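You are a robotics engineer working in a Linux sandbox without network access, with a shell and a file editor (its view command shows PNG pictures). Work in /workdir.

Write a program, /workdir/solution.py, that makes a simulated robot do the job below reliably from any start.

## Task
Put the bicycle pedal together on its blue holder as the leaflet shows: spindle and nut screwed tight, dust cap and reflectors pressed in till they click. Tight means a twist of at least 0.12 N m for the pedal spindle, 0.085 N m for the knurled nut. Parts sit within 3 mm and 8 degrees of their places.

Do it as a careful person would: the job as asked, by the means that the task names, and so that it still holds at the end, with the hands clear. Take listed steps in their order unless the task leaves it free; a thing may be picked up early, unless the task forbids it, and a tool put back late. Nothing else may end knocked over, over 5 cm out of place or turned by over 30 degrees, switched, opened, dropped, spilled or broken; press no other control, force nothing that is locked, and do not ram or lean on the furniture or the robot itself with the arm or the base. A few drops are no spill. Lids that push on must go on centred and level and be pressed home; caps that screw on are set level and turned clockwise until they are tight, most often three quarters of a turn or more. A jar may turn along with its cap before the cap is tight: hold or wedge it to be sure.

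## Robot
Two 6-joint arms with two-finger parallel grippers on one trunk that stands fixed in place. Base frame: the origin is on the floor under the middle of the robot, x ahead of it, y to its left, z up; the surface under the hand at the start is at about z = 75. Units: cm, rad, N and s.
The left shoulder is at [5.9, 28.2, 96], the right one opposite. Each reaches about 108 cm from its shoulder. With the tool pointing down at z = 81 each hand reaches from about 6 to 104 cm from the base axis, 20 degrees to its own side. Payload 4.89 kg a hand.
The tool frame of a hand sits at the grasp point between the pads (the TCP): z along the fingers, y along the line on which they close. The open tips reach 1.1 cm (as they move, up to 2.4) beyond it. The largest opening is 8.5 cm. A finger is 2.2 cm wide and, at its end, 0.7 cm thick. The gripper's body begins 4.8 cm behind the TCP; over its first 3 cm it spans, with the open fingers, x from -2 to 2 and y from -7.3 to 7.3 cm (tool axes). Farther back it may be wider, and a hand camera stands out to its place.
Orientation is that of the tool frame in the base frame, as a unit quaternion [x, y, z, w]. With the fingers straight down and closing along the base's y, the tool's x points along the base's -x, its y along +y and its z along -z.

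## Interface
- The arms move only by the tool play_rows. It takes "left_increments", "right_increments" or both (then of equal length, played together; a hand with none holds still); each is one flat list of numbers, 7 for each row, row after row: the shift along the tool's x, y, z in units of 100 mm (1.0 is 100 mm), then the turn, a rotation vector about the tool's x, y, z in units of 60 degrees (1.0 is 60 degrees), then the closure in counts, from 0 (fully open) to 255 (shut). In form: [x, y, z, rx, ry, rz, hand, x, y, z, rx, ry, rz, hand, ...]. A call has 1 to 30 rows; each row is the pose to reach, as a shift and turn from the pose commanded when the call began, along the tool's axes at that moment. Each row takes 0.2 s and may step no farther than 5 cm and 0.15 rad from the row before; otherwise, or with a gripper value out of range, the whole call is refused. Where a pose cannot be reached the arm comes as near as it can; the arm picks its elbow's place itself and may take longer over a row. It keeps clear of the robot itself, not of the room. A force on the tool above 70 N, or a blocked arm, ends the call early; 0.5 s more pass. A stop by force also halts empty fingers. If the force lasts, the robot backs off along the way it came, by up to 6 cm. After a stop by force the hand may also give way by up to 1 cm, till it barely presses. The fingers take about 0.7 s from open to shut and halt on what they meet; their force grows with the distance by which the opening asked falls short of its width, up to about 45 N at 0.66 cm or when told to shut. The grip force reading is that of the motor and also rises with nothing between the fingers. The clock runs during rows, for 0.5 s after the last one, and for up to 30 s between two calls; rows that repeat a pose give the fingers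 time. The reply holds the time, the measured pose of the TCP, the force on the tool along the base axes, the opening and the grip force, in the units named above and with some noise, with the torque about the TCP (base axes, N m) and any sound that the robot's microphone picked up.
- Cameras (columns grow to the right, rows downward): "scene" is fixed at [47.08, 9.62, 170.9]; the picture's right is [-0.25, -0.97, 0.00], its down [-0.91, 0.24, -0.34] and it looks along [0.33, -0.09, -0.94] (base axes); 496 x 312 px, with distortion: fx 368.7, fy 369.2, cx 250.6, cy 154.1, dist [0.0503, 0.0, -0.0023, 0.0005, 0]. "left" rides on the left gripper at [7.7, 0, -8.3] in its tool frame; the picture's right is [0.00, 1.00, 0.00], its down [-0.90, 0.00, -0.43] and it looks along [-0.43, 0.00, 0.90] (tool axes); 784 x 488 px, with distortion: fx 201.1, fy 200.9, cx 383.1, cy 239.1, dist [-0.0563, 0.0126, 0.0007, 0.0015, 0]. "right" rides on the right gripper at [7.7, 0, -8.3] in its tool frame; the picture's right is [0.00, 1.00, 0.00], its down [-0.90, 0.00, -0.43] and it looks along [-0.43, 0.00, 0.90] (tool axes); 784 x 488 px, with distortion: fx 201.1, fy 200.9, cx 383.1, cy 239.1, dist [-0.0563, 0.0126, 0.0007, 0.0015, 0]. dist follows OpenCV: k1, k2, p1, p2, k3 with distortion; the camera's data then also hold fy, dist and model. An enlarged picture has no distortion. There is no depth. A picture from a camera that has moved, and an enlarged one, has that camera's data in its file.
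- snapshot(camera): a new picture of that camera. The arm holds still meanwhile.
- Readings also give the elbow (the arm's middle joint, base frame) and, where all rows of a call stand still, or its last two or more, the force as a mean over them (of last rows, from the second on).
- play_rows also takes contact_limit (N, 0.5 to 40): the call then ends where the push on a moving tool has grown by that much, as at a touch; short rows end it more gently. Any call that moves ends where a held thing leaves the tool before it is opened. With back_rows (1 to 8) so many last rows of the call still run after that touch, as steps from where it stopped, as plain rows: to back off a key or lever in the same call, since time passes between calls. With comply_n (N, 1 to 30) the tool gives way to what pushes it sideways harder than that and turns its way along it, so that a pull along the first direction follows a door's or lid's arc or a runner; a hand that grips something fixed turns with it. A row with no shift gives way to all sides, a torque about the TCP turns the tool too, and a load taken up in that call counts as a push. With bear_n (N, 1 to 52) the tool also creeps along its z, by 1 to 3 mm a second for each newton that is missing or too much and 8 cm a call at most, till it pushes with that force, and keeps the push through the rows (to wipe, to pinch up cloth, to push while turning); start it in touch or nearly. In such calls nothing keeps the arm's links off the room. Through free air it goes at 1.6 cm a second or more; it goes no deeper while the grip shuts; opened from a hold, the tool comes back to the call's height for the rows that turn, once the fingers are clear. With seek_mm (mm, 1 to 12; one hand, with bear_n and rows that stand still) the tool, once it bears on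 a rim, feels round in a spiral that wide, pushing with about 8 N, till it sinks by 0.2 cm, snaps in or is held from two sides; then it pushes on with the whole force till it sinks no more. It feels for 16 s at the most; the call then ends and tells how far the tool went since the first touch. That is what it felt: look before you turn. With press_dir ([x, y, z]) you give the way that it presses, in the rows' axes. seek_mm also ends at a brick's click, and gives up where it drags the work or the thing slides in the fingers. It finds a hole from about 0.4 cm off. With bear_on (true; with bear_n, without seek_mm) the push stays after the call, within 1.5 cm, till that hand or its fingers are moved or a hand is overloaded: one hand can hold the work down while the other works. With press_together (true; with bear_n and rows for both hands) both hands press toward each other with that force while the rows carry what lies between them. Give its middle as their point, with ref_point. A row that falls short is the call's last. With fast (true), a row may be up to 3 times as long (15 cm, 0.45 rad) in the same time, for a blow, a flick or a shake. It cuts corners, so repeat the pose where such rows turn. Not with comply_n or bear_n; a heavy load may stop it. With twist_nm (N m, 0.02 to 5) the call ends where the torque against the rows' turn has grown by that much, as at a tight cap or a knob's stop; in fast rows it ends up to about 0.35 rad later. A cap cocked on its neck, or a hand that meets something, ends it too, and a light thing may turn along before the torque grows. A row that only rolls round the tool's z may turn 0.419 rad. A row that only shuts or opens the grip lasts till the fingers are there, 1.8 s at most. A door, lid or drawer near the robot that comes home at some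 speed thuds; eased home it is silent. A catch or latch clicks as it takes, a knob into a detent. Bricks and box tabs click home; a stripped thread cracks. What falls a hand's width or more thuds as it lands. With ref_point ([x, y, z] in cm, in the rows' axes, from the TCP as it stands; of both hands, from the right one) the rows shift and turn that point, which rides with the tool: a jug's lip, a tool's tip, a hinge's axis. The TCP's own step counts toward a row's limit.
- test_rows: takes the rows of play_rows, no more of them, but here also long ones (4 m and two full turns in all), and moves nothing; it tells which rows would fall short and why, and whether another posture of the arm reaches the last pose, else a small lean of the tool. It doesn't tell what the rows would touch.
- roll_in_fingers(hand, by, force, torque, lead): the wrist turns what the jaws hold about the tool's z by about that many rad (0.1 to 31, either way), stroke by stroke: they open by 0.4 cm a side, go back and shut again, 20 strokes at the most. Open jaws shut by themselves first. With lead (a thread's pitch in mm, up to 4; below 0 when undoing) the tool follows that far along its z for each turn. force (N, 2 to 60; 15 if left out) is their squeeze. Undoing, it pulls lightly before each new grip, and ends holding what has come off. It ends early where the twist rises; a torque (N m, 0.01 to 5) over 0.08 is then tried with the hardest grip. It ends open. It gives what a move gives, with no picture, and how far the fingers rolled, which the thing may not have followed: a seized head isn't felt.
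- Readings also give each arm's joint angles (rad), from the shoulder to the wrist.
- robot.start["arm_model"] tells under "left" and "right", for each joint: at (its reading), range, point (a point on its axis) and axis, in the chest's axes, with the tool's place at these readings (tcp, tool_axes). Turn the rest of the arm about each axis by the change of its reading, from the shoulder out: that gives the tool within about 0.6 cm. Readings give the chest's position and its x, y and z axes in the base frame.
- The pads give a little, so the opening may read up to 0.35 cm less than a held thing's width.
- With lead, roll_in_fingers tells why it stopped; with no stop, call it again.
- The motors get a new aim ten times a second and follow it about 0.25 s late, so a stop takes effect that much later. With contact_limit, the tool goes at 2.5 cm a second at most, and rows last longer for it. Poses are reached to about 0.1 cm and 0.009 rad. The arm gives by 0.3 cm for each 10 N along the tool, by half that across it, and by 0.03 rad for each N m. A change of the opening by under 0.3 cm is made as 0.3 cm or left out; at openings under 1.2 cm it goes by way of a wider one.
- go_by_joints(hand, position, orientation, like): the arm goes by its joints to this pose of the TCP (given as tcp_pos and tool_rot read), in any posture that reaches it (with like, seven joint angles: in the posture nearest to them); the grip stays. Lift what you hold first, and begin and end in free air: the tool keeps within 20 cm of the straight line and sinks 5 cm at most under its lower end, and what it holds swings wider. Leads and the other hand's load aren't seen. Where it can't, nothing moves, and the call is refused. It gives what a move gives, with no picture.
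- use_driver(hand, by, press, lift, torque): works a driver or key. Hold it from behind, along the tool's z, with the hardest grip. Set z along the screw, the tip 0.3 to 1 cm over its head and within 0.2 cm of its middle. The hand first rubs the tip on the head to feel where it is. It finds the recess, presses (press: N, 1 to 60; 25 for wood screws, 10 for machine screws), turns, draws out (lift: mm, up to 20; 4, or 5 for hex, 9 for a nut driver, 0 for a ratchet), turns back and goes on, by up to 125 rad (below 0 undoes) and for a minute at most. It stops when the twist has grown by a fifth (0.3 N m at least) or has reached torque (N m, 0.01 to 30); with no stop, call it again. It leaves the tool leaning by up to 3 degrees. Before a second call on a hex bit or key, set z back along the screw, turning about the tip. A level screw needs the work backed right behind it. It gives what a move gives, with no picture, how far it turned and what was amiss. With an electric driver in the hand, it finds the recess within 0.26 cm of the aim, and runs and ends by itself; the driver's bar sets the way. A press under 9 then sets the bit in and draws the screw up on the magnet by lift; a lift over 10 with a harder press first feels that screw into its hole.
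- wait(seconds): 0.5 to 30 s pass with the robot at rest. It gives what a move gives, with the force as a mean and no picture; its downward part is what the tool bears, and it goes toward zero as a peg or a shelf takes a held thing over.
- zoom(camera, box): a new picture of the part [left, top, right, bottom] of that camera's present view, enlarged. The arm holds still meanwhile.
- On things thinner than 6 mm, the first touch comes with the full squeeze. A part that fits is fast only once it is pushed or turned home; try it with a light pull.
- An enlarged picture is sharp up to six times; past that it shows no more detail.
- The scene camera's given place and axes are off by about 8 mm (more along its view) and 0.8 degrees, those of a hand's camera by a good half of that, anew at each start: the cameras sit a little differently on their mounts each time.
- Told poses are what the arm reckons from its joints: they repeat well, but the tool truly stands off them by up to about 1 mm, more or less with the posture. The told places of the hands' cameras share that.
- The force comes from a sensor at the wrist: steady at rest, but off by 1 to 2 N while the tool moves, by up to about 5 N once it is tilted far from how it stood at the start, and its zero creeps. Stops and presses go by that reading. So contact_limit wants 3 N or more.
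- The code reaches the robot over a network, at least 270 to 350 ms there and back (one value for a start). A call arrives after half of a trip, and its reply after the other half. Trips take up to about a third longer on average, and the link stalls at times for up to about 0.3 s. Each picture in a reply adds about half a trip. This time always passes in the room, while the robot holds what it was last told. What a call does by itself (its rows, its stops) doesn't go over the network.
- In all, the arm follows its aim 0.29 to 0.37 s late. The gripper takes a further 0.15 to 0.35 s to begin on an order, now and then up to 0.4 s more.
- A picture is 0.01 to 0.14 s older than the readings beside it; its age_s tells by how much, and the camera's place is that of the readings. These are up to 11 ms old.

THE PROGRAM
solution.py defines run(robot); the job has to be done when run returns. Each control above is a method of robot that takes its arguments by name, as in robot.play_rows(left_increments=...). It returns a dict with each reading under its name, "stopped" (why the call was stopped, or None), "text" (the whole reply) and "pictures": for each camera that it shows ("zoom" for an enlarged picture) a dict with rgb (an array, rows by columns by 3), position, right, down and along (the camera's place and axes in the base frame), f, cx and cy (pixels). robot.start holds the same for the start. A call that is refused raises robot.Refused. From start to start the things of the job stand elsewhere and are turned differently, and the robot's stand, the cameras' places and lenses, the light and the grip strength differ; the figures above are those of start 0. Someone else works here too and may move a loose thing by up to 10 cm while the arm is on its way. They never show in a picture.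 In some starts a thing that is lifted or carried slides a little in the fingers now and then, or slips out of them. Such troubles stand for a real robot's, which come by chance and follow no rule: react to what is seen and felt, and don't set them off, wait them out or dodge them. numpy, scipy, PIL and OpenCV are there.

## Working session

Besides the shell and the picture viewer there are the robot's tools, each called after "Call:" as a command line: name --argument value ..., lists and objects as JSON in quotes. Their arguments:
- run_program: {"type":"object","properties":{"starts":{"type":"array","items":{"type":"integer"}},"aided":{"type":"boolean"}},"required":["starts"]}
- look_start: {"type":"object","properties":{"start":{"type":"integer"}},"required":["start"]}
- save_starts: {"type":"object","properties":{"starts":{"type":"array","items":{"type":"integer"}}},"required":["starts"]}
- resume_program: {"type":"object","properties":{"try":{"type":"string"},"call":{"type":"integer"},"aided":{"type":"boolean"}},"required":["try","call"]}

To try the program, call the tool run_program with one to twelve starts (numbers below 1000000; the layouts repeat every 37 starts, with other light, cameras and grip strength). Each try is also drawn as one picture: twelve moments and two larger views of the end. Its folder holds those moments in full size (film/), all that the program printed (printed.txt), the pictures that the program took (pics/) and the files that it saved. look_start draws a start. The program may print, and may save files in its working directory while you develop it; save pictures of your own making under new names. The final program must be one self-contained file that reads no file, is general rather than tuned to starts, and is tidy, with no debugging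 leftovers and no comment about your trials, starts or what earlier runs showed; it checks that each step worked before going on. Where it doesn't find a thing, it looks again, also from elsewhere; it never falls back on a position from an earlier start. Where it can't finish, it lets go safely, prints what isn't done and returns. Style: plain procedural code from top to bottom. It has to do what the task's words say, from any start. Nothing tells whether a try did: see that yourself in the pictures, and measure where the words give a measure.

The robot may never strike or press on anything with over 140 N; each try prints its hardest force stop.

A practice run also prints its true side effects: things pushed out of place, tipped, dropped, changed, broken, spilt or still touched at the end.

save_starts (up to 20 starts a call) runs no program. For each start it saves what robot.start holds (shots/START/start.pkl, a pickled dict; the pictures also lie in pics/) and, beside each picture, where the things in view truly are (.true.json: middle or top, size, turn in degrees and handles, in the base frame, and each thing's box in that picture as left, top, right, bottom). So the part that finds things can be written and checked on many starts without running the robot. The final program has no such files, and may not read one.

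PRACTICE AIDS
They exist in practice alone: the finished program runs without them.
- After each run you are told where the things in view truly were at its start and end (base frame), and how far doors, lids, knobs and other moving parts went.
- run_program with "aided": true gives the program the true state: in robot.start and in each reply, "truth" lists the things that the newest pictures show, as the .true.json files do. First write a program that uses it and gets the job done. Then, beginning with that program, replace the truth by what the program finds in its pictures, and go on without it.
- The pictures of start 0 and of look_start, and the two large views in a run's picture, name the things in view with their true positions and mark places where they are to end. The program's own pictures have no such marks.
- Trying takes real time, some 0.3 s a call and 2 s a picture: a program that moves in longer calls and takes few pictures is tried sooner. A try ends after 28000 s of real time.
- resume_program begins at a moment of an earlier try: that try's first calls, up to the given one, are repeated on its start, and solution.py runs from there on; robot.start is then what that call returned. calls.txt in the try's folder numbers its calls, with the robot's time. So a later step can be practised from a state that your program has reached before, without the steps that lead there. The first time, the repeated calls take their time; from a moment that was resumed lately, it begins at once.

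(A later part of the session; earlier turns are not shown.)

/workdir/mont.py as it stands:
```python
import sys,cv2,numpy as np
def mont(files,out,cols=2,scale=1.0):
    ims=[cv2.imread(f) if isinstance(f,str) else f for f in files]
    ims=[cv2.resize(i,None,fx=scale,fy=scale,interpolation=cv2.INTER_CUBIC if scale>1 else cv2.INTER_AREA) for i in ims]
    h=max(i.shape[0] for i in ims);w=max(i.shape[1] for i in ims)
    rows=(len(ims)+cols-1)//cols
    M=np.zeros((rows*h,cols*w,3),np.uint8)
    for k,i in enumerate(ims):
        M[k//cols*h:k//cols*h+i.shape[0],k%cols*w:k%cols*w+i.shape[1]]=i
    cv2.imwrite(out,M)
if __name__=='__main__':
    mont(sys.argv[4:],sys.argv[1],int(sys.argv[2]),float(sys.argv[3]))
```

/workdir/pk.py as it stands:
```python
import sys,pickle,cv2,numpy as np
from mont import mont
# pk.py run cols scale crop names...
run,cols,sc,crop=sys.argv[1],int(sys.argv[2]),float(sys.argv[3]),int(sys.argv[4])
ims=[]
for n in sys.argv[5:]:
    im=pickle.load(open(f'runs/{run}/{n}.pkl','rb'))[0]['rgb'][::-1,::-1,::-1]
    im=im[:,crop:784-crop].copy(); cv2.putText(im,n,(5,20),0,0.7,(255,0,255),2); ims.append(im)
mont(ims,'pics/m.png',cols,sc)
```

```bash
cd /workdir/dev; cat > lib1.py <<'EOF'
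import numpy as np, cv2, pickle
from scipy.spatial.transform import Rotation as Rot
np.set_printoptions(precision=3, suppress=True, linewidth=200)
S = {}
LOG=open('log.txt','w')
def print(*a): LOG.write(' '.join(str(x) for x in a)+'\n'); LOG.flush()
DOWN = np.diag([-1.0, 1.0, -1.0])
def rz(a): return Rot.from_euler('z', a, degrees=True).as_matrix()
def ry(a): return Rot.from_euler('y', a, degrees=True).as_matrix()
def ori(az=0, tilt=0, roll=0):
    return rz(az) @ ry(-tilt) @ DOWN @ rz(-roll)
def call(name, **kw):
    r = getattr(S['robot'], name)(**kw)
    if 'left_tcp_pos' in r: S['last'] = r
    S['n'] = S.get('n', 0) + 1
    return r
def pose(h):
    r = S['last']
    return np.array(r[h + '_tcp_pos'], float), Rot.from_quat(r[h + '_tool_rot']).as_matrix()
def init(robot):
    S['robot'] = robot; S['last'] = robot.start; S['n'] = 0
    if 'left_tcp_pos' not in robot.start: call('wait',seconds=0.5)
    r=S['last']
    S['grip'] = {h: (255 if r[h+'_grasp_force']>5 else counts(r[h+'_grip_width'])) for h in ('left','right')}
def counts(w): return float(np.clip(255 * (1 - w / 8.5), 0, 255))
def notes(r): return [l[:120] for l in r['text'].split('\n') if not l.startswith(('left_', 'right_', 'chest', 'time_s','left joints','right joints'))]
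def show(h, r, tag=''):
    p, R = pose(h); a=R[:,2]
    print(f"#{S['n']} t={r['time_s']:.1f} {tag} p={p} az={np.degrees(np.arctan2(-R[0,1],R[1,1])):.1f} tilt={np.degrees(np.arccos(-a[2])):.1f} side={np.degrees(R[2,1]):.1f} F={np.array(r[h+'_force'])} M={np.array(r[h+'_moment'])} w={r[h+'_grip_width']} g={r[h+'_grasp_force']} {[n[:75] for n in notes(r)]}")
def move(h, p=None, R=None, grip=None, step=4.0, turn=0.13, hold=0, tag=None, **kw):
    p0, R0 = pose(h)
    p = p0 if p is None else np.array(p, float)
    R = R0 if R is None else R
    if grip is not None: S['grip'][h] = grip
    d = R0.T @ (p - p0); w = Rot.from_matrix(R0.T @ R).as_rotvec()
    n = int(max(1, np.ceil(np.linalg.norm(d) / step), np.ceil(np.linalg.norm(w) / turn)))
    if n + hold > 30:
        f = (30 - hold) / n * 0.9
        r = move(h, p0 + f * (p - p0), R0 @ Rot.from_rotvec(w * f).as_matrix(), step=step, turn=turn, tag=tag, **kw)
        if r['stopped']: return r
        return move(h, p, R, step=step, turn=turn, hold=hold, tag=tag, **kw)
    rows = []
    for i in list(range(1, n + 1)) + [n] * hold:
        rows += list(d * i / n / 10) + list(w * i / n / (np.pi / 3)) + [S['grip'][h]]
    r = call('play_rows', **{h + '_increments': [float(x) for x in rows]}, **kw)
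    if tag is not None: show(h, r, tag)
    return r
def at(h,G,R,zg,xg=0,**kw): return move(h,np.array(G,float)-R@[xg,0,zg],R,**kw)
def dz(h,d,**kw): return move(h,pose(h)[0]+[0,0,d],**kw)
def still(h, grip=None, n=1, tag=None, **kw):
    if grip is not None: S['grip'][h] = grip
    r = call('play_rows', **{h + '_increments': [0, 0, 0, 0, 0, 0, float(S['grip'][h])] * n}, **kw)
    if tag is not None: show(h, r, tag)
    return r
def press(h,n,seek=None,rows=3,tag='press'):
    R=pose(h)[1]; kw={'seek_mm':seek} if seek else {}
    return still(h,n=rows,tag=f'{tag} {n}',bear_n=n,press_dir=[float(x) for x in R.T@[0,0,-1]],**kw)
def twist(h,G,angles,tag='twist',rise=None,**kw):
    """turn about the vertical through G"""
    p0,R0=pose(h); ax=R0.T@[0,0,1.]; rows=[]
    for i,a in enumerate(angles):
        rows+=list(ax*(rise[i] if rise is not None else 0)/10)+list(ax*a/60)+[S['grip'][h]]
    if 'bear_n' in kw: kw['press_dir']=[float(-x) for x in ax]
    r=call('play_rows',**{h+'_increments':[float(x) for x in rows]},ref_point=[float(x) for x in R0.T@(np.array(G)-p0)],**kw)
    if tag: show(h,r,tag)
    return r
def campose(h):
    p, R = pose(h)
    a = np.arctan2(0.43, 0.903)
    C = np.array([[0, 1, 0], [-np.cos(a), 0, -np.sin(a)], [-np.sin(a), 0, np.cos(a)]]).T
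    return p + R @ [7.7, 0, -8.3], R @ C
def zoom_at(h, X, z=6.0, name=None):
    c, C = campose(h)
    q = C.T @ (np.array(X) - c); x, y = q[:2] / q[2]
    r2 = x * x + y * y; k = 1 - 0.0563 * r2 + 0.0126 * r2 * r2
    u, v = 383.1 + 201.1 * x * k, 239.1 + 200.9 * y * k
    w, hh = 392 / z, 244 / z
    u = np.clip(u, w, 784 - w); v = np.clip(v, hh, 488 - hh)
    r = call('zoom', camera=h, box=[int(round(t)) for t in (u - w, v - hh, u + w, v + hh)])
    pic = r['pictures']['zoom']
    if name: pickle.dump((pic, pose(h), S['last'].get(h + '_grip_width'), r.get('truth')), open(name + '.pkl', 'wb'))
    return pic
def truth(r=None):
    T = {}
    for t in (r or S['robot'].start)['truth']:
        T.setdefault(t['name'], []).append(t)
    return T
def tr(name):
    r = call('snapshot', camera='scene')
    print('   truth', [(t['name'], t['centre'], t['yaw'], t['tilt'], t['foot_top_z']) for t in r['truth'] if any(n in t['name'] for n in name.split(','))])
def joints(h, p, R):
    """stretch of the arm (cm), wrist bend and wrist roll"""
    s = 1 if h == 'left' else -1
    d = np.array(p) - 24.2 * R[:, 2] - [6, 42 * s, 96]
    az = np.arctan2(d[1], d[0]) + s * np.arcsin(13.4 / np.hypot(d[0], d[1]))
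    n = np.array([-np.sin(az), np.cos(az), 0])
    a5 = np.cross(R[:, 2], n); a5 /= np.linalg.norm(a5)
    w = d - 10 * a5; w = w - n * (w @ n)
    roll = np.arctan2(a5 @ R[:, 1], -a5 @ R[:, 0])
    return np.linalg.norm(w), np.arccos(R[:, 2] @ n), roll
def part(h,zg): p,R=pose(h); return p+R[:,2]*zg
def fetch(h,name,src,w,zg,Rs,Rd,H,ztop):
    src=np.array(src,float); H=np.array(H,float)
    p,R=pose(h); move(h,[*p[:2],max(p[2],94)])
    at(h,[*src[:2],91],Rs,zg,grip=counts(w+1.2))
    at(h,src+[0,0,2],Rs,zg)
    at(h,src,Rs,zg,tag='at '+name)
    zoom_at(h,src,6,name+'0')
    still(h,255,tag='grip')
    zoom_at(h,src,6,name+'g')
    at(h,[*src[:2],ztop+1.2],Rs,zg,step=3,tag='lift')
    at(h,[*H[:2],ztop+1.2],Rd,zg,tag='over')
    at(h,[*H[:2],ztop+0.3],Rd,zg,tag='over')
    zoom_at(h,[*H[:2],89.5],6,name+'1')
def lower(h,zg,zend,lim=9,step=0.5):
    r=dz(h,zend-part(h,zg)[2],step=step,contact_limit=lim,tag='down')
    print('   part',part(h,zg)); return r
def release(h,name,w,obs,z=82):
    zoom_at(obs,[84,4,z],6,name+'2')
    still(h,counts(w+1.0),tag='open')
    p,R=pose(h)
    move(h,[*p[:2],max(94,p[2]+3)])
    zoom_at(obs,[84,4,z],6,name+'3')
    tr(name)
EOF
cat > e10.py <<'EOF'
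def run(robot):
    init(robot)
    h='left'; o=np.array([-0.05,0.08,0.05]); H=np.array([84.07,4.07,0])+o
    fetch(h,'sleeve',[92.5,2.4,80.2]+o,1.4,1.2,ori(-40,15),ori(-25,15),H,93.2)
    lower(h,1.2,85.8,6)
    release(h,'sleeve',1.4,'right',85)
    move(h,[80,22,93],ori(-60,20),grip=0)
    h='right'; o=np.array([-0.08,0.04,0.08]); H=np.array([84.07,4.07,0])+o
    move(h,[80,-14,94],ori(0,0))
    fetch(h,'body',[92.3,-15.6,81.3]+o,2.8,1.4,ori(86,15),ori(90,15),H,94.5)
    lower(h,1.4,86,6)
    for n in (10,20,30): press(h,n,rows=8); print(part(h,1.4)); tr('body')
    release(h,'body',2.8,'left',85)
    fetch(h,'small',[78,-9,77.4]+o,1.8,2.1,ori(45,10),ori(45,10),H,89.6)
    lower(h,2.1,87.6,6)
    for n in (10,15,20,25,30): press(h,n,rows=8); print(part(h,2.1)); tr('small')
    release(h,'small',1.8,'left',87)
    zoom_at(h,[84,4,88],6,'small4')
    fetch(h,'nut',[78,-17,77.25]+o,1.7,2.1,ori(70,10),ori(70,10),H,89.6)
    lower(h,2.1,87.6,5,0.3)
    zoom_at('left',[84,4,88],6,'nut2')
    tr('nut,body,small'); tr('large,sleeve,seal')
EOF
cat lib1.py e10.py > ../solution.py; tail -3 ../runs/013_start0/calls.txt
```

```text
87 306.4 s play_rows
88 306.8 s zoom
89 307.3 s snapshot
```

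Call:
resume_program --try "runs/013_start0" --call 87 --aided true

```text
start 0: the program ran to its end; ended at 426 s after 85 calls; force stops 0; side effects: pd nut is still touched; picture: runs/014_start0/film.png
truly, at the start (base frame, cm): seal ring middle [78.0, 26.0, 77.4], turned -90.0 degrees; large bearing middle [87.0, 33.0, 77.4], turned -90.0 degrees; spacer sleeve middle [92.5, 2.4, 78.7], turned -162.0 degrees; pedal body middle [92.3, -15.6, 79.2], turned 86.0 degrees; small bearing middle [78.0, -9.0, 77.4], turned -90.0 degrees; pedal spindle middle [87.0, 19.0, 82.0], turned -90.0 degrees; knurled nut middle [78.0, -17.0, 77.2], turned -90.0 degrees; dust cap middle [75.7, -31.9, 77.2], turned -161.0 degrees; pedal reflector middle [87.5, -26.0, 79.1], turned -90.0 degrees; pedal reflector middle [92.5, -26.0, 79.1], turned -90.0 degrees; pedal holder middle [84.0, 4.0, 78.0], turned -90.0 degrees; pedal project board middle [84.0, 4.0, 76.7], turned -90.0 degrees
truly, at the end (base frame, cm): seal ring middle [84.1, 4.1, 81.2], turned -115.0 degrees; large bearing middle [84.1, 4.1, 81.8], turned -115.0 degrees; spacer sleeve middle [84.1, 4.1, 84.6], turned -151.0 degrees; pedal body middle [84.2, 4.1, 84.6], turned 91.0 degrees; small bearing middle [84.1, 4.1, 88.5], turned -97.0 degrees; pedal spindle middle [84.1, 4.1, 83.9], turned -76.0 degrees; knurled nut middle [84.1, 4.1, 89.4], turned -91.0 degrees; dust cap middle [75.7, -31.9, 77.2], turned -161.0 degrees; pedal reflector middle [87.5, -26.0, 79.1], turned -90.0 degrees; pedal reflector middle [92.5, -26.0, 79.1], turned -90.0 degrees; pedal holder middle [84.1, 4.1, 78.0], turned -90.0 degrees; pedal project board middle [84.0, 4.0, 76.7], turned -90.0 degrees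; pedal leaflet middle [112.5, 7.5, 88.3], turned -91.0 degrees
```

```bash
cd /workdir; cut -c1-300 runs/014_start0/log.txt; python3 pk.py 014_start0 4 0.8 150 body1 body2 body3 small1 small2 small3 small4 nut2
```

```text
#4 t=312.0 at sleeve p=[92.21  2.7  81.44] az=-39.7 tilt=14.8 side=0.2 F=[ 0.8 -0.8  0.1] M=[0.12 0.14 0.02] w=2.56 g=0.0 []
#6 t=314.2 grip p=[92.21  2.69 81.39] az=-39.9 tilt=14.8 side=0.1 F=[ 0.9 -1.   0.3] M=[0.12 0.17 0.01] w=1.4 g=44.3 []
#8 t=316.8 lift p=[92.14  2.72 95.57] az=-39.8 tilt=14.8 side=0.2 F=[ 1.1 -0.1 -1.2] M=[-0.01  0.15 -0.04] w=1.4 g=45.3 []
#9 t=318.4 over p=[83.83  4.35 95.46] az=-25.3 tilt=15.1 side=-0.3 F=[ 1.2 -1.1 -0.8] M=[0.18 0.16 0.01] w=1.4 g=44.4 []
#10 t=319.6 over p=[83.68  4.23 94.71] az=-24.9 tilt=15.1 side=-0.3 F=[ 0.8 -0.9 -0.4] M=[0.15 0.13 0.02] w=1.4 g=45.0 []
#12 t=324.6 down p=[83.75  4.27 87.42] az=-24.8 tilt=15.2 side=-0.2 F=[ 0.2 -0.9  0.7] M=[ 0.17 -0.01  0.02] w=1.4 g=45.0 ['stopped in row 16 (left hand): the force on the tool changed by as much as ']
   part [84.034  4.134 86.262]
#14 t=326.7 open p=[83.75  4.27 87.42] az=-24.9 tilt=15.2 side=-0.3 F=[ 0.4 -1.   0.1] M=[0.15 0.08 0.03] w=2.37 g=0.0 []
   truth [('spacer sleeve', [84.1, 4.1, 84.7], -147.0, 0, [82.2, 87.2])]
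#23 t=341.2 at body p=[ 92.16 -15.94  82.68] az=85.6 tilt=14.9 side=-0.2 F=[-0.5  0.7  0.2] M=[-0.12 -0.09 -0.01] w=3.96 g=0.0 []
#25 t=343.6 grip p=[ 92.16 -15.94  82.72] az=85.6 tilt=14.9 side=-0.2 F=[-0.4  0.7  1. ] M=[-0.14 -0.02  0.01] w=2.8 g=44.4 []
#27 t=346.1 lift p=[ 92.25 -15.93  97.02] az=86.2 tilt=15.0 side=0.0 F=[-0.7  0.4 -0.7] M=[-0.11 -0.09 -0.04] w=2.8 g=44.8 []
#28 t=348.4 over p=[83.95  3.74 97.08] az=90.0 tilt=15.1 side=0.0 F=[-0.3  0.7 -1.1] M=[-0.12 -0.07  0.  ] w=2.8 g=44.8 []
#29 t=349.6 over p=[83.98  3.73 96.19] az=90.0 tilt=15.1 side=0.0 F=[ 0.   0.8 -0.9] M=[-0.16  0.    0.02] w=2.8 g=45.1 []
#31 t=354.7 down p=[84.02  3.74 88.05] az=90.0 tilt=15.1 side=0.0 F=[0.1 0.2 1.6] M=[-0.12  0.    0.01] w=2.8 g=45.2 ['stopped in row 18 (right hand): the force on the tool changed by as much as']
   part [84.02   4.105 86.698]
#32 t=357.3 press 10 p=[84.01  3.73 88.04] az=90.0 tilt=15.2 side=-0.1 F=[-0.9 -0.1  7.4] M=[-0.11  0.07  0.01] w=2.8 g=44.7 []
[84.012  4.097 86.689]
   truth [('pedal body', [84.1, 4.1, 84.6], 91.0, 0, [81.5, 87.6])]
#34 t=360.5 press 20 p=[84.04  3.72 88.  ] az=90.0 tilt=15.4 side=-0.2 F=[-2.9 -0.6 18.5] M=[-0.13  0.18  0.02] w=2.8 g=44.9 []
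[84.044  4.093 86.651]
   truth [('pedal body', [84.1, 4.1, 84.6], 91.0, 0, [81.5, 87.6])]
#36 t=363.6 press 30 p=[84.06  3.74 87.77] az=90.0 tilt=15.7 side=-0.3 F=[-5.9 -1.6 28.6] M=[0.   0.27 0.02] w=2.8 g=44.5 []
[84.066  4.119 86.422]
   truth [('pedal body', [84.1, 4.1, 84.5], 91.0, 0, [81.5, 87.6])]
#39 t=367.2 open p=[84.12  3.72 87.78] az=89.9 tilt=15.7 side=-0.1 F=[0.1 0.6 0.6] M=[-0.12  0.01  0.03] w=3.84 g=0.1 []
   truth [('pedal body', [84.2, 4.1, 84.6], 91.0, 0, [81.5, 87.6])]
#46 t=376.1 at small p=[77.64 -9.24 79.55] az=44.6 tilt=9.7 side=0.4 F=[0.  0.6 0.1] M=[-0.12 -0.01  0.02] w=3.04 g=0.0 []
#48 t=378.4 grip p=[77.65 -9.23 79.57] az=44.6 tilt=9.8 side=0.2 F=[-0.2  0.7  0.5] M=[-0.13 -0.03  0.  ] w=1.76 g=44.5 []
#50 t=380.9 lift p=[77.65 -9.27 92.86] az=45.0 tilt=10.0 side=0.1 F=[-0.1  0.5 -0.1] M=[-0.1  -0.01 -0.01] w=1.76 g=44.5 []
#51 t=382.7 over p=[83.67  3.89 92.91] az=45.0 tilt=10.3 side=-0.0 F=[-0.4  0.5  0. ] M=[-0.09 -0.07  0.01] w=1.76 g=45.3 []
#52 t=383.9 over p=[83.78  3.82 91.97] az=45.0 tilt=10.3 side=-0.0 F=[ 0.1  0.4 -0.3] M=[-0.09  0.01  0.01] w=1.76 g=45.1 []
#54 t=386.0 down p=[83.79  3.84 91.52] az=45.0 tilt=10.3 side=-0.0 F=[-0.1  0.4  1.1] M=[-0.11  0.    0.01] w=1.76 g=44.6 ['stopped in row 3 (right hand): the force on the tool changed by as much as ']
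   part [84.056  4.104 89.454]
#55 t=388.6 press 10 p=[83.8   3.85 91.52] az=45.0 tilt=10.3 side=-0.0 F=[-1.6 -0.2 10.3] M=[-0.15  0.06  0.  ] w=1.76 g=45.1 []
[84.066  4.114 89.454]
   truth [('small bearing', [84.2, 4.1, 89.3], -90.0, 1, [88.9, 89.8])]
#57 t=391.7 press 15 p=[83.79  3.85 91.51] az=45.1 tilt=10.4 side=-0.1 F=[-2.  -0.5 15.1] M=[-0.14  0.09  0.02] w=1.76 g=45.1 []
[84.06   4.116 89.444]
   truth [('small bearing', [84.2, 4.1, 89.3], -90.0, 1, [88.9, 89.8])]
#59 t=394.9 press 20 p=[83.79  3.84 91.47] az=45.1 tilt=10.5 side=-0.2 F=[-2.9 -0.7 19.6] M=[-0.14  0.08  0.03] w=1.76 g=44.3 []
[84.065  4.104 89.405]
   truth [('small bearing', [84.2, 4.1, 89.3], -90.0, 1, [88.9, 89.7])]
#61 t=398.0 press 25 p=[83.81  3.86 91.2 ] az=45.1 tilt=10.9 side=-0.3 F=[-0.5  1.1 24. ] M=[-0.11 -0.07  0.03] w=1.72 g=45.2 []
[84.099  4.134 89.138]
   truth [('small bearing', [84.2, 4.1, 89.2], -95.0, 2, [88.7, 89.6])]
#63 t=401.1 press 30 p=[83.78  3.88 90.46] az=45.1 tilt=10.9 side=-0.3 F=[-1.8  0.4 25.5] M=[-0.06 -0.06  0.01] w=1.72 g=44.9 []
[84.069  4.154 88.398]
   truth [('small bearing', [84.2, 4.1, 88.5], -97.0, 4, [88.1, 89.0])]
#66 t=404.6 open p=[83.78  3.88 90.46] az=45.1 tilt=10.9 side=-0.3 F=[0.3 0.6 0.7] M=[-0.12  0.05  0.03] w=2.8 g=0.0 []
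   truth [('small bearing', [84.1, 4.1, 88.5], -97.0, 4, [88.1, 89.0])]
#74 t=413.9 at nut p=[ 77.73 -17.39  79.35] az=70.0 tilt=9.7 side=-0.1 F=[0.4 0.7 1.2] M=[-0.15  0.07  0.05] w=2.8 g=0.1 []
#76 t=416.1 grip p=[ 77.73 -17.39  79.35] az=70.0 tilt=9.7 side=-0.1 F=[0.2 0.4 1.4] M=[-0.11  0.05  0.05] w=1.68 g=44.5 []
#78 t=418.6 lift p=[ 77.78 -17.28  92.91] az=70.0 tilt=10.3 side=0.3 F=[ 0.2  0.5 -0.2] M=[-0.07  0.04  0.01] w=1.68 g=44.9 []
#79 t=421.0 over p=[83.8   3.78 92.8 ] az=70.2 tilt=9.9 side=-0.5 F=[0.3 0.  0.2] M=[-0.03  0.03  0.01] w=1.68 g=44.6 []
#80 t=422.2 over p=[83.91  3.76 91.97] az=70.1 tilt=10.0 side=0.0 F=[-0.1  0.4  0. ] M=[-0.11 -0.02  0.03] w=1.68 g=45.0 []
#82 t=424.5 down p=[83.89  3.74 91.5 ] az=70.1 tilt=10.0 side=0.0 F=[0.  0.2 1.2] M=[-0.09 -0.01  0.02] w=1.68 g=45.1 ['stopped in row 5 (right hand): the force on the tool changed by as much as ']
   part [84.013  4.082 89.432]
   truth [('pedal body', [84.2, 4.1, 84.6], 91.0, 0, [81.5, 87.6]), ('small bearing', [84.1, 4.1, 88.5], -97.0, 3, [88.1, 89.0]), ('knurled nut', [84.1, 4.1, 89.4], -91.0, 1, [89.0, 89.9])]
   truth [('seal ring', [84.1, 4.1, 81.2], -115.0, 0, [81.0, 81.4]), ('large bearing', [84.1, 4.1, 81.8], -115.0, 0, [81.4, 82.2]), ('spacer sleeve', [84.1, 4.1, 84.6], -151.0, 0, [82.2, 87.1])]
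```

View /workdir/pics/m.png

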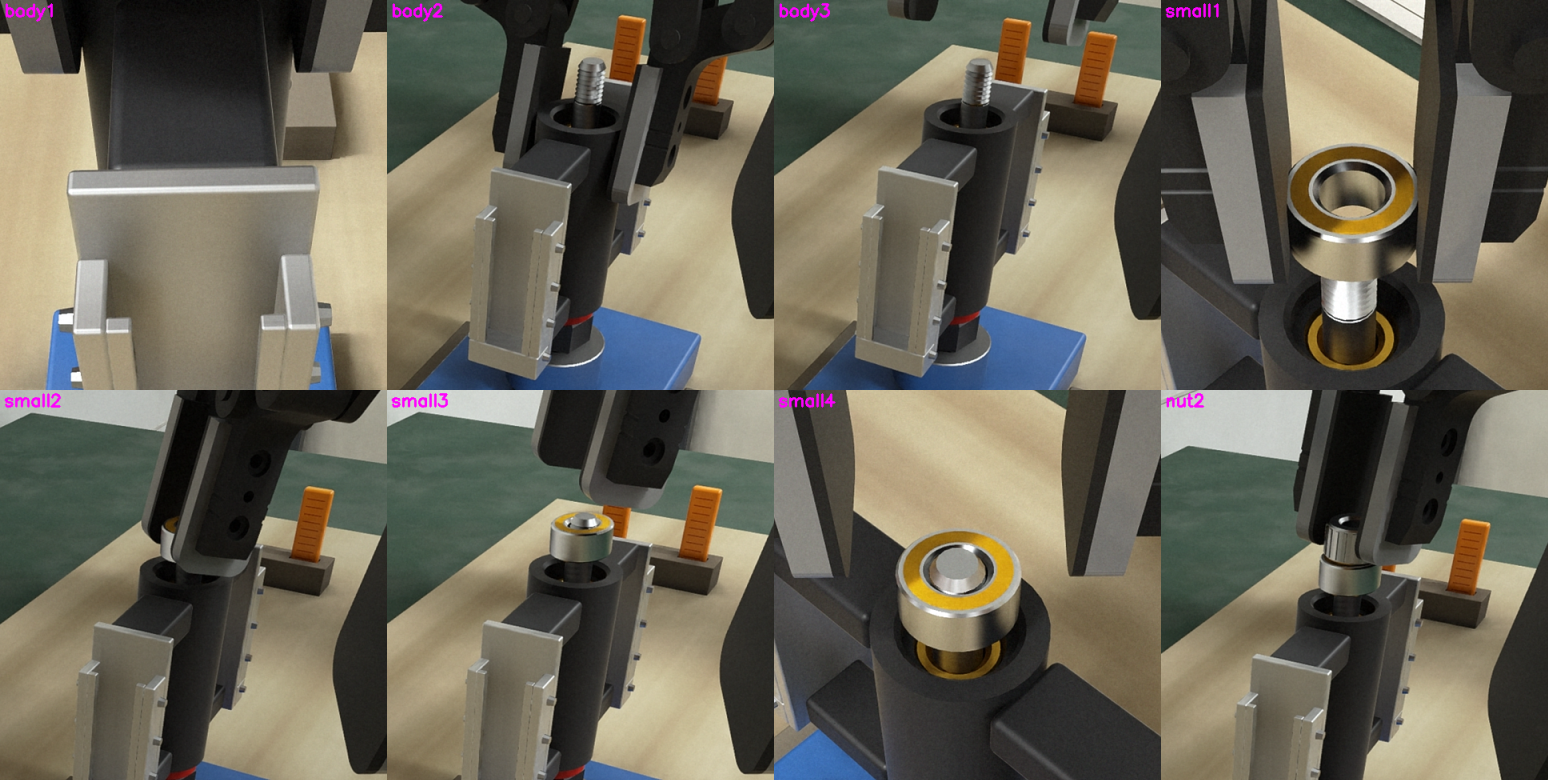

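```bash
cd /workdir/dev; cat > e11.py <<'EOF'
def run(robot):
    init(robot)
    move('right',[78,-16,93],ori(60,20),grip=0)
    h='left'; o=np.array([-0.05,0.08,0.05]); H=np.array([84.12,4.1,0])+o
    R=ori(-20,0)
    at(h,[*H[:2],92],R,2.4,grip=counts(1.05))
    at(h,[*H[:2],89.8],R,2.4,tag='over')
    lower(h,2.4,87,6)
    for n in (20,30,35,40):
        press(h,n,rows=10); print(part(h,2.4)); tr('small')
    zoom_at('right',[84,4,88],6,'small2')
    dz(h,3,tag='up'); tr('small,body')
    zoom_at('right',[84,4,88],6,'small3')
    fetch(h,'nut',[78,-17,77.3]+o,1.7,2.0,ori(-35,8),ori(-35,8),H,89.6)
    lower(h,2.0,87.6,5,0.3)
    zoom_at('right',[84,4,88],6,'nut2'); tr('nut')
    press(h,4); tr('nut')
    twist(h,part(h,2.0),list(range(-5,-61,-5)),bear_n=4); print(part(h,2.0)); tr('nut')
    zoom_at('right',[84,4,88],6,'nut3')
    still(h,counts(2.6),tag='open'); tr('nut')
    zoom_at('right',[84,4,88],6,'nut4')
    z=part(h,2.0)[2]
    for k in range(6):
        at(h,[*H[:2],z],ori(100,0),2.0,turn=0.14,grip=counts(2.6),tag='back')
        still(h,255,tag='grip')
        r=twist(h,part(h,2.0),list(range(-20,-241,-20)),rise=[-0.125*a/360 for a in range(20,241,20)],twist_nm=0.12); tr('nut,spindle')
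        z=part(h,2.0)[2]
        if r['stopped']: break
        still(h,counts(2.6))
    zoom_at('right',[84,4,88],6,'nut5')
EOF
cat lib1.py e11.py > ../solution.py; sed -n 150,158p ../runs/014_start0/calls.txt
```

```text
150 401.1 s play_rows
151 401.5 s snapshot
152 402.0 s zoom
153 404.6 s play_rows
154 405.9 s play_rows
155 406.2 s zoom
156 406.7 s snapshot
157 407.3 s zoom
158 408.7 s play_rows
```

Call:
resume_program --try "runs/014_start0" --call 154 --aided true

```text
start 0: the program ran to its end; ended at 502 s after 69 calls; force stops 0; side effects: none; picture: runs/015_start0/film.png
truly, at the start (base frame, cm): seal ring middle [78.0, 26.0, 77.4], turned -90.0 degrees; large bearing middle [87.0, 33.0, 77.4], turned -90.0 degrees; spacer sleeve middle [92.5, 2.4, 78.7], turned -162.0 degrees; pedal body middle [92.3, -15.6, 79.2], turned 86.0 degrees; small bearing middle [78.0, -9.0, 77.4], turned -90.0 degrees; pedal spindle middle [87.0, 19.0, 82.0], turned -90.0 degrees; knurled nut middle [78.0, -17.0, 77.2], turned -90.0 degrees; dust cap middle [75.7, -31.9, 77.2], turned -161.0 degrees; pedal reflector middle [87.5, -26.0, 79.1], turned -90.0 degrees; pedal reflector middle [92.5, -26.0, 79.1], turned -90.0 degrees; pedal holder middle [84.0, 4.0, 78.0], turned -90.0 degrees; pedal project board middle [84.0, 4.0, 76.7], turned -90.0 degrees
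truly, at the end (base frame, cm): seal ring middle [84.1, 4.1, 81.2], turned -114.0 degrees; large bearing middle [84.1, 4.1, 81.8], turned -114.0 degrees; spacer sleeve middle [84.1, 4.1, 84.6], turned -150.0 degrees; pedal body middle [84.2, 4.1, 84.6], turned 89.0 degrees; small bearing middle [84.1, 4.1, 87.6], turned -97.0 degrees; pedal spindle middle [84.1, 4.1, 83.9], turned -76.0 degrees; knurled nut middle [78.0, -17.0, 77.2], turned -90.0 degrees; dust cap middle [75.7, -31.9, 77.2], turned -161.0 degrees; pedal reflector middle [87.5, -26.0, 79.1], turned -90.0 degrees; pedal reflector middle [92.5, -26.0, 79.1], turned -90.0 degrees; pedal holder middle [84.1, 4.1, 78.0], turned -90.0 degrees; pedal project board middle [84.0, 4.0, 76.7], turned -90.0 degrees; pedal leaflet middle [112.5, 7.5, 88.3], turned -91.0 degrees
```

```bash
cd /workdir; cut -c1-300 runs/015_start0/log.txt; python3 pk.py 015_start0 4 0.8 150 small2 small3 nutg nut1 nut2 nut3 nut4 nut5
```

```text
#3 t=413.3 over p=[84.1   4.09 92.17] az=-20.1 tilt=0.2 side=0.1 F=[-0.6 -0.4  0.4] M=[ 0.06 -0.08 -0.01] w=0.99 g=0.0 []
#4 t=415.1 down p=[84.12  4.1  91.32] az=-20.1 tilt=0.1 side=0.1 F=[-0.4 -0.4  1.9] M=[0.06 0.01 0.  ] w=0.99 g=0.0 ['stopped in row 5 (left hand): the force on the tool changed by as much as w']
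   part [84.121  4.105 88.92 ]
#5 t=418.1 press 20 p=[84.11  4.08 91.29] az=-20.0 tilt=0.4 side=0.2 F=[-2.   0.7 19.6] M=[0.06 0.08 0.  ] w=0.99 g=0.1 []
[84.125  4.082 88.89 ]
   truth [('small bearing', [84.2, 4.1, 88.5], -97.0, 1, [88.1, 88.9])]
#7 t=421.6 press 30 p=[84.11  4.1  90.57] az=-20.1 tilt=0.5 side=0.2 F=[-4.   0.8 26. ] M=[0.1 0.1 0. ] w=0.99 g=0.2 []
[84.13   4.101 88.17 ]
   truth [('small bearing', [84.2, 4.1, 87.8], -97.0, 0, [87.4, 88.2])]
#9 t=425.2 press 35 p=[84.09  4.06 90.29] az=-20.1 tilt=0.6 side=0.2 F=[-5.5  1.6 34.7] M=[0.13 0.07 0.  ] w=1.04 g=0.6 []
[84.114  4.061 87.89 ]
   truth [('small bearing', [84.2, 4.1, 87.5], -97.0, 0, [87.1, 87.9])]
#11 t=428.7 press 40 p=[84.08  4.06 90.28] az=-20.1 tilt=0.7 side=0.2 F=[-6.1  1.9 39.4] M=[0.12 0.13 0.  ] w=1.04 g=1.8 []
[84.109  4.06  87.88 ]
   truth [('small bearing', [84.2, 4.1, 87.5], -97.0, 0, [87.1, 87.9])]
#14 t=431.0 up p=[84.08  4.12 90.86] az=-20.0 tilt=0.2 side=0.1 F=[ 0.  -0.3  0.5] M=[ 0.04  0.   -0.02] w=0.99 g=0.0 []
   truth [('pedal body', [84.2, 4.1, 84.5], 89.0, 0, [81.5, 87.6]), ('small bearing', [84.2, 4.1, 87.5], -97.0, 0, [87.1, 87.9])]
#20 t=438.1 at nut p=[ 79.59 -13.7   93.14] az=-34.6 tilt=10.8 side=-6.0 F=[22.4 51.3 -2.3] M=[-3.49  1.79 -0.85] w=2.76 g=0.1 ['left hand out of reach, approached as far as the arm can: row 1 (row 1: the']
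#22 t=440.2 grip p=[ 79.43 -14.07  93.62] az=-35.2 tilt=11.3 side=-6.3 F=[16.7 48.4  4.9] M=[-3.79  1.69 -0.98] w=0.0 g=36.0 []
#24 t=441.9 lift p=[ 79.43 -14.07  93.61] az=-35.2 tilt=11.3 side=-6.3 F=[16.7 48.1  5.1] M=[-3.75  1.69 -0.98] w=0.0 g=35.7 ['left hand out of reach, approached as far as the arm can: row 1 (row 1: the']
#25 t=444.8 over p=[82.17  2.89 94.23] az=-33.9 tilt=8.4 side=5.9 F=[-0.1 -0.3  0.1] M=[ 0.04 -0.02 -0.02] w=0.0 g=36.1 []
#26 t=446.1 over p=[83.87  4.36 91.96] az=-35.0 tilt=8.1 side=0.4 F=[ 0.4 -0.6  0.1] M=[ 0.1   0.06 -0.01] w=0.0 g=36.3 []
#28 t=448.3 down p=[83.85  4.32 91.49] az=-35.0 tilt=8.1 side=0.4 F=[ 0.3 -0.3  1.8] M=[0.07 0.12 0.  ] w=0.0 g=36.1 ['stopped in row 4 (left hand): the force on the tool changed by as much as w']
   part [84.087  4.17  89.51 ]
   truth [('knurled nut', [78.0, -17.0, 77.2], -90.0, 0, [76.8, 77.7])]
#31 t=451.0 press 4 p=[83.8   4.34 91.48] az=-35.0 tilt=8.2 side=0.4 F=[ 0.1 -0.1  3.7] M=[0.05 0.06 0.  ] w=0.0 g=34.5 []
   truth [('knurled nut', [78.0, -17.0, 77.2], -90.0, 0, [76.8, 77.7])]
#33 t=454.9 twist p=[84.04  4.44 91.46] az=-95.1 tilt=8.1 side=0.4 F=[ 0.  -0.5  4.4] M=[0.14 0.12 0.01] w=0.0 g=34.8 []
[84.027  4.158 89.48 ]
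   truth [('knurled nut', [78.0, -17.0, 77.2], -90.0, 0, [76.8, 77.7])]
#36 t=458.7 open p=[84.07  4.57 91.25] az=-95.1 tilt=8.4 side=0.3 F=[ 0.4 -1.   0.7] M=[0.13 0.06 0.02] w=2.6 g=0.0 []
   truth [('knurled nut', [78.0, -17.0, 77.2], -90.0, 0, [76.8, 77.7])]
#39 t=463.4 back p=[84.04  4.24 91.32] az=168.8 tilt=4.6 side=3.5 F=[ 0.3 -0.4  0.7] M=[0.05 0.05 0.01] w=2.6 g=0.0 ['left hand out of reach, approached as far as the arm can: row 13 (row 13: j']
#40 t=465.2 grip p=[84.06  4.28 91.47] az=168.9 tilt=4.6 side=3.5 F=[0.  0.3 4. ] M=[0.06 0.05 0.  ] w=0.0 g=36.3 []
#41 t=466.4 twist p=[84.05  4.27 91.47] az=169.0 tilt=4.5 side=3.4 F=[0.  2.1 4.6] M=[0.05 0.03 0.01] w=0.0 g=34.6 ['left hand out of reach, approached as far as the arm can: row 1 (row 1: joi']
   truth [('pedal spindle', [84.1, 4.1, 83.9], -76.0, 0, [78.6, 89.1]), ('knurled nut', [78.0, -17.0, 77.2], -90.0, 0, [76.8, 77.7])]
#44 t=470.4 back p=[84.02  4.14 91.49] az=168.9 tilt=4.2 side=2.9 F=[ 0.7 -0.2  0.4] M=[0.02 0.1  0.  ] w=2.6 g=0.1 ['left hand out of reach, approached as far as the arm can: row 1 (row 1: joi']
#45 t=472.0 grip p=[84.02  4.15 91.5 ] az=168.9 tilt=4.2 side=2.9 F=[ 0.4 -0.5  1.1] M=[0.1  0.08 0.  ] w=0.0 g=36.0 []
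#46 t=473.2 twist p=[84.02  4.15 91.5 ] az=168.9 tilt=4.2 side=2.9 F=[ 0.6 -0.3  1.1] M=[0.07 0.11 0.  ] w=0.0 g=36.2 ['left hand out of reach, approached as far as the arm can: row 1 (row 1: joi']
   truth [('pedal spindle', [84.1, 4.1, 83.9], -76.0, 0, [78.6, 89.1]), ('knurled nut', [78.0, -17.0, 77.2], -90.0, 0, [76.8, 77.7])]
#49 t=476.8 back p=[83.98  4.   91.44] az=168.9 tilt=4.2 side=2.9 F=[ 0.1 -0.5  0.8] M=[0.08 0.02 0.  ] w=2.6 g=0.0 ['left hand out of reach, approached as far as the arm can: row 1 (row 1: joi']
#50 t=478.6 grip p=[83.98  4.01 91.51] az=168.5 tilt=4.2 side=3.0 F=[ 0.3 -0.5  2.5] M=[0.08 0.04 0.  ] w=0.0 g=36.2 []
#51 t=479.8 twist p=[83.98  4.01 91.51] az=168.5 tilt=4.2 side=3.0 F=[ 0.6 -1.1  2.5] M=[0.1  0.09 0.  ] w=0.0 g=36.3 ['left hand out of reach, approached as far as the arm can: row 1 (row 1: joi']
   truth [('pedal spindle', [84.1, 4.1, 83.9], -76.0, 0, [78.6, 89.1]), ('knurled nut', [78.0, -17.0, 77.2], -90.0, 0, [76.8, 77.7])]
#54 t=483.4 back p=[83.93  3.89 91.49] az=168.5 tilt=3.9 side=2.5 F=[ 0.1 -0.8  0.5] M=[ 0.1   0.01 -0.01] w=2.6 g=0.1 ['left hand out of reach, approached as far as the arm can: row 1 (row 1: joi']
#55 t=485.0 grip p=[83.93  3.9  91.51] az=168.5 tilt=3.9 side=2.5 F=[ 0.1 -0.2  1.4] M=[0.07 0.03 0.  ] w=0.0 g=35.6 []
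#56 t=486.2 twist p=[83.93  3.9  91.51] az=168.5 tilt=3.9 side=2.5 F=[-0.2 -0.2  1.4] M=[ 0.05 -0.01  0.  ] w=0.0 g=36.3 ['left hand out of reach, approached as far as the arm can: row 1 (row 1: joi']
   truth [('pedal spindle', [84.1, 4.1, 83.9], -76.0, 0, [78.6, 89.1]), ('knurled nut', [78.0, -17.0, 77.2], -90.0, 0, [76.8, 77.7])]
#59 t=489.6 back p=[83.91  3.83 91.46] az=168.5 tilt=3.9 side=2.5 F=[ 0.1 -1.2  0.5] M=[ 0.16  0.01 -0.01] w=2.6 g=0.0 ['left hand out of reach, approached as far as the arm can: row 1 (row 1: joi']
#60 t=491.4 grip p=[83.9   3.73 91.52] az=168.5 tilt=3.9 side=2.5 F=[-0.4 -0.6  1.4] M=[ 0.07 -0.03 -0.01] w=0.0 g=35.7 []
#61 t=492.6 twist p=[83.91  3.73 91.52] az=168.5 tilt=3.9 side=2.5 F=[-0.4 -0.4  1. ] M=[ 0.02 -0.02  0.  ] w=0.0 g=36.0 ['left hand out of reach, approached as far as the arm can: row 1 (row 1: joi']
   truth [('pedal spindle', [84.1, 4.1, 83.9], -76.0, 0, [78.6, 89.1]), ('knurled nut', [78.0, -17.0, 77.2], -90.0, 0, [76.8, 77.7])]
#64 t=496.1 back p=[83.86  3.6  91.46] az=168.0 tilt=3.5 side=2.0 F=[ 0.8 -0.4  1.1] M=[0.05 0.12 0.  ] w=2.6 g=0.1 ['left hand out of reach, approached as far as the arm can: row 1 (row 1: joi']
#65 t=497.7 grip p=[83.85  3.59 91.5 ] az=168.0 tilt=3.5 side=2.0 F=[ 0.4 -0.7  2. ] M=[0.07 0.08 0.  ] w=0.0 g=36.4 []
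#66 t=498.9 twist p=[83.86  3.59 91.5 ] az=168.0 tilt=3.5 side=2.0 F=[ 0.  -1.1  2. ] M=[ 0.08  0.05 -0.01] w=0.0 g=36.5 ['left hand out of reach, approached as far as the arm can: row 1 (row 1: joi']
   truth [('pedal spindle', [84.1, 4.1, 83.9], -76.0, 0, [78.6, 89.1]), ('knurled nut', [78.0, -17.0, 77.2], -90.0, 0, [76.8, 77.7])]
```

View /workdir/pics/m.png

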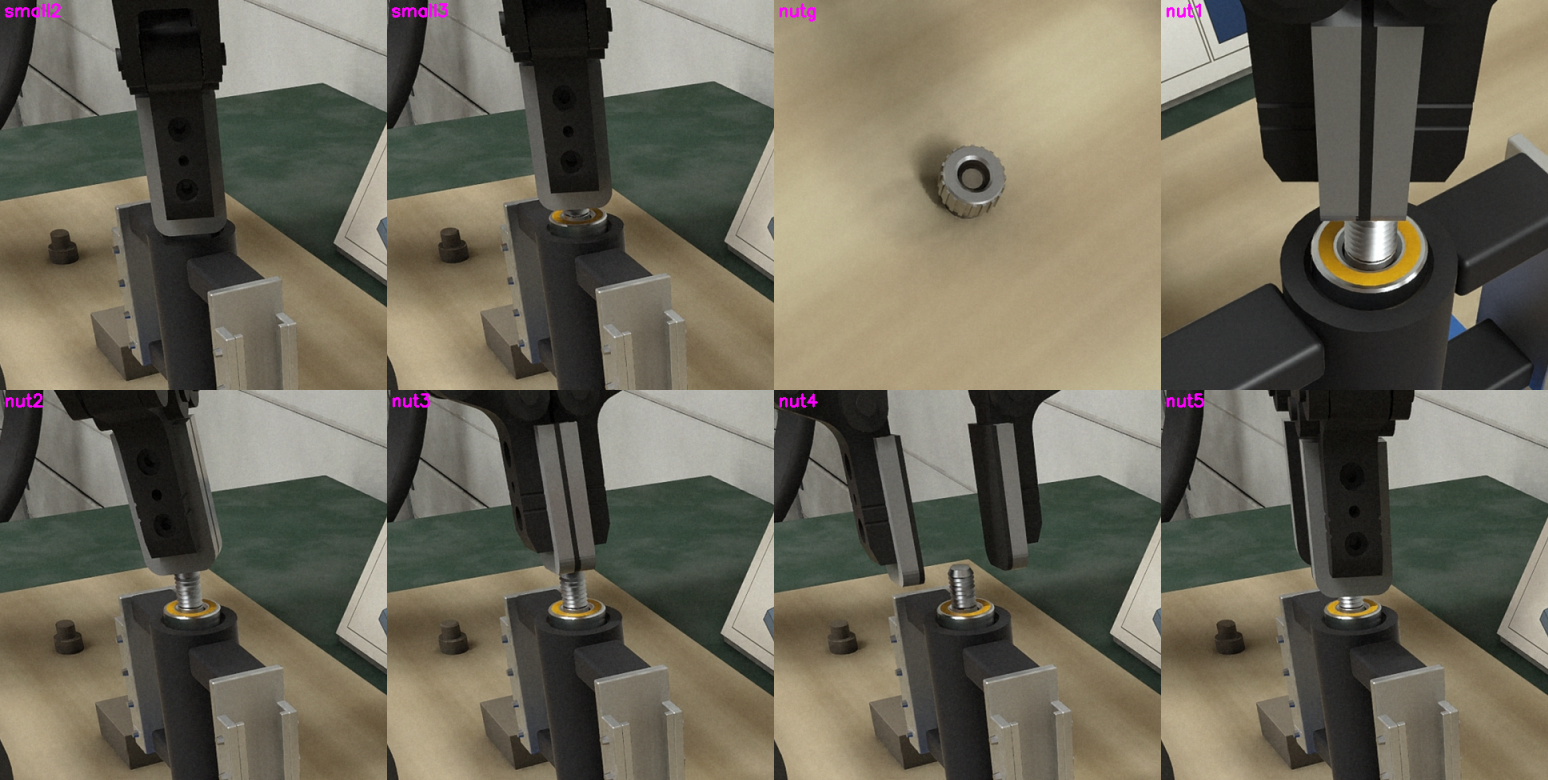

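```bash
cd /workdir/dev; cat > e12.py <<'EOF'
def spin(h,H,z,az,zg):
    """back to azimuth az by the long way"""
    R=pose(h)[1]; a0=S['az']
    n=int(np.ceil(abs(az-a0)/20)); twist(h,part(h,zg),list(np.linspace(0,az-a0,n+1)[1:]),tag=None); S['az']=az
    at(h,[*H[:2],z],ori(az,0),zg,tag='back')
def run(robot):
    init(robot)
    move('right',[70,-50,98],ori(60,20),grip=0)
    h='left'; o=np.array([-0.05,0.08,0.05]); H=np.array([84.12,4.1,0])+o
    fetch(h,'nut',[78,-17,77.3]+o,1.7,2.0,ori(-35,8),ori(-35,8),H,89.6)
    move('right',[80,-17,89],ori(70,30),grip=0)
    lower(h,2.0,87.6,5,0.3)
    zoom_at('right',[84,4,88],6,'nut2'); tr('nut')
    press(h,4); tr('nut')
    twist(h,part(h,2.0),list(range(-5,-51,-5)),bear_n=4); print(part(h,2.0)); tr('nut')
    zoom_at('right',[84,4,88],6,'nut3')
    still(h,counts(2.6),tag='open'); tr('nut')
    zoom_at('right',[84,4,88],6,'nut4')
    z=part(h,2.0)[2]; S['az']=-85
    at(h,[*H[:2],z],ori(-85,0),2.0)
    for k in range(9):
        spin(h,H,z,100,2.0)
        still(h,255,tag='grip')
        r=twist(h,part(h,2.0),list(range(-20,-241,-20)),rise=[-0.125*a/360 for a in range(20,241,20)],twist_nm=0.12); tr('nut,spindle')
        S['az']=-140; print(r['left_joint angles'])
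        z=part(h,2.0)[2]
        if r['stopped']: break
        still(h,counts(2.6))
    zoom_at('right',[84,4,88],6,'nut5')
EOF
cat lib1.py e12.py > ../solution.py; sed -n 166,170p ../runs/015_start0/calls.txt
```

```text
166 429.1 s snapshot
167 429.6 s zoom
168 431.0 s play_rows
169 431.3 s snapshot
170 431.8 s zoom
```

Call:
resume_program --try "runs/015_start0" --call 168 --aided true

```text
start 0: the program ran to its end; ended at 571 s after 79 calls; force stops 0; side effects: pd nut is still touched; picture: runs/016_start0/film.png
truly, at the start (base frame, cm): seal ring middle [78.0, 26.0, 77.4], turned -90.0 degrees; large bearing middle [87.0, 33.0, 77.4], turned -90.0 degrees; spacer sleeve middle [92.5, 2.4, 78.7], turned -162.0 degrees; pedal body middle [92.3, -15.6, 79.2], turned 86.0 degrees; small bearing middle [78.0, -9.0, 77.4], turned -90.0 degrees; pedal spindle middle [87.0, 19.0, 82.0], turned -90.0 degrees; knurled nut middle [78.0, -17.0, 77.2], turned -90.0 degrees; dust cap middle [75.7, -31.9, 77.2], turned -161.0 degrees; pedal reflector middle [87.5, -26.0, 79.1], turned -90.0 degrees; pedal reflector middle [92.5, -26.0, 79.1], turned -90.0 degrees; pedal holder middle [84.0, 4.0, 78.0], turned -90.0 degrees; pedal project board middle [84.0, 4.0, 76.7], turned -90.0 degrees
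truly, at the end (base frame, cm): pedal body middle [84.1, 4.1, 84.6], turned 84.0 degrees; small bearing middle [84.1, 4.1, 87.6], turned -103.0 degrees; pedal spindle middle [84.1, 4.1, 83.9], turned -82.0 degrees; knurled nut middle [84.1, 4.1, 88.5], turned -79.0 degrees; dust cap middle [75.7, -31.9, 77.2], turned -161.0 degrees; pedal reflector middle [87.5, -26.0, 79.1], turned -90.0 degrees; pedal reflector middle [92.5, -26.0, 79.1], turned -90.0 degrees; pedal holder middle [84.1, 4.1, 78.0], turned -90.0 degrees; pedal project board middle [84.0, 4.0, 76.7], turned -90.0 degrees; pedal leaflet middle [112.5, 7.5, 88.3], turned -91.0 degrees
```

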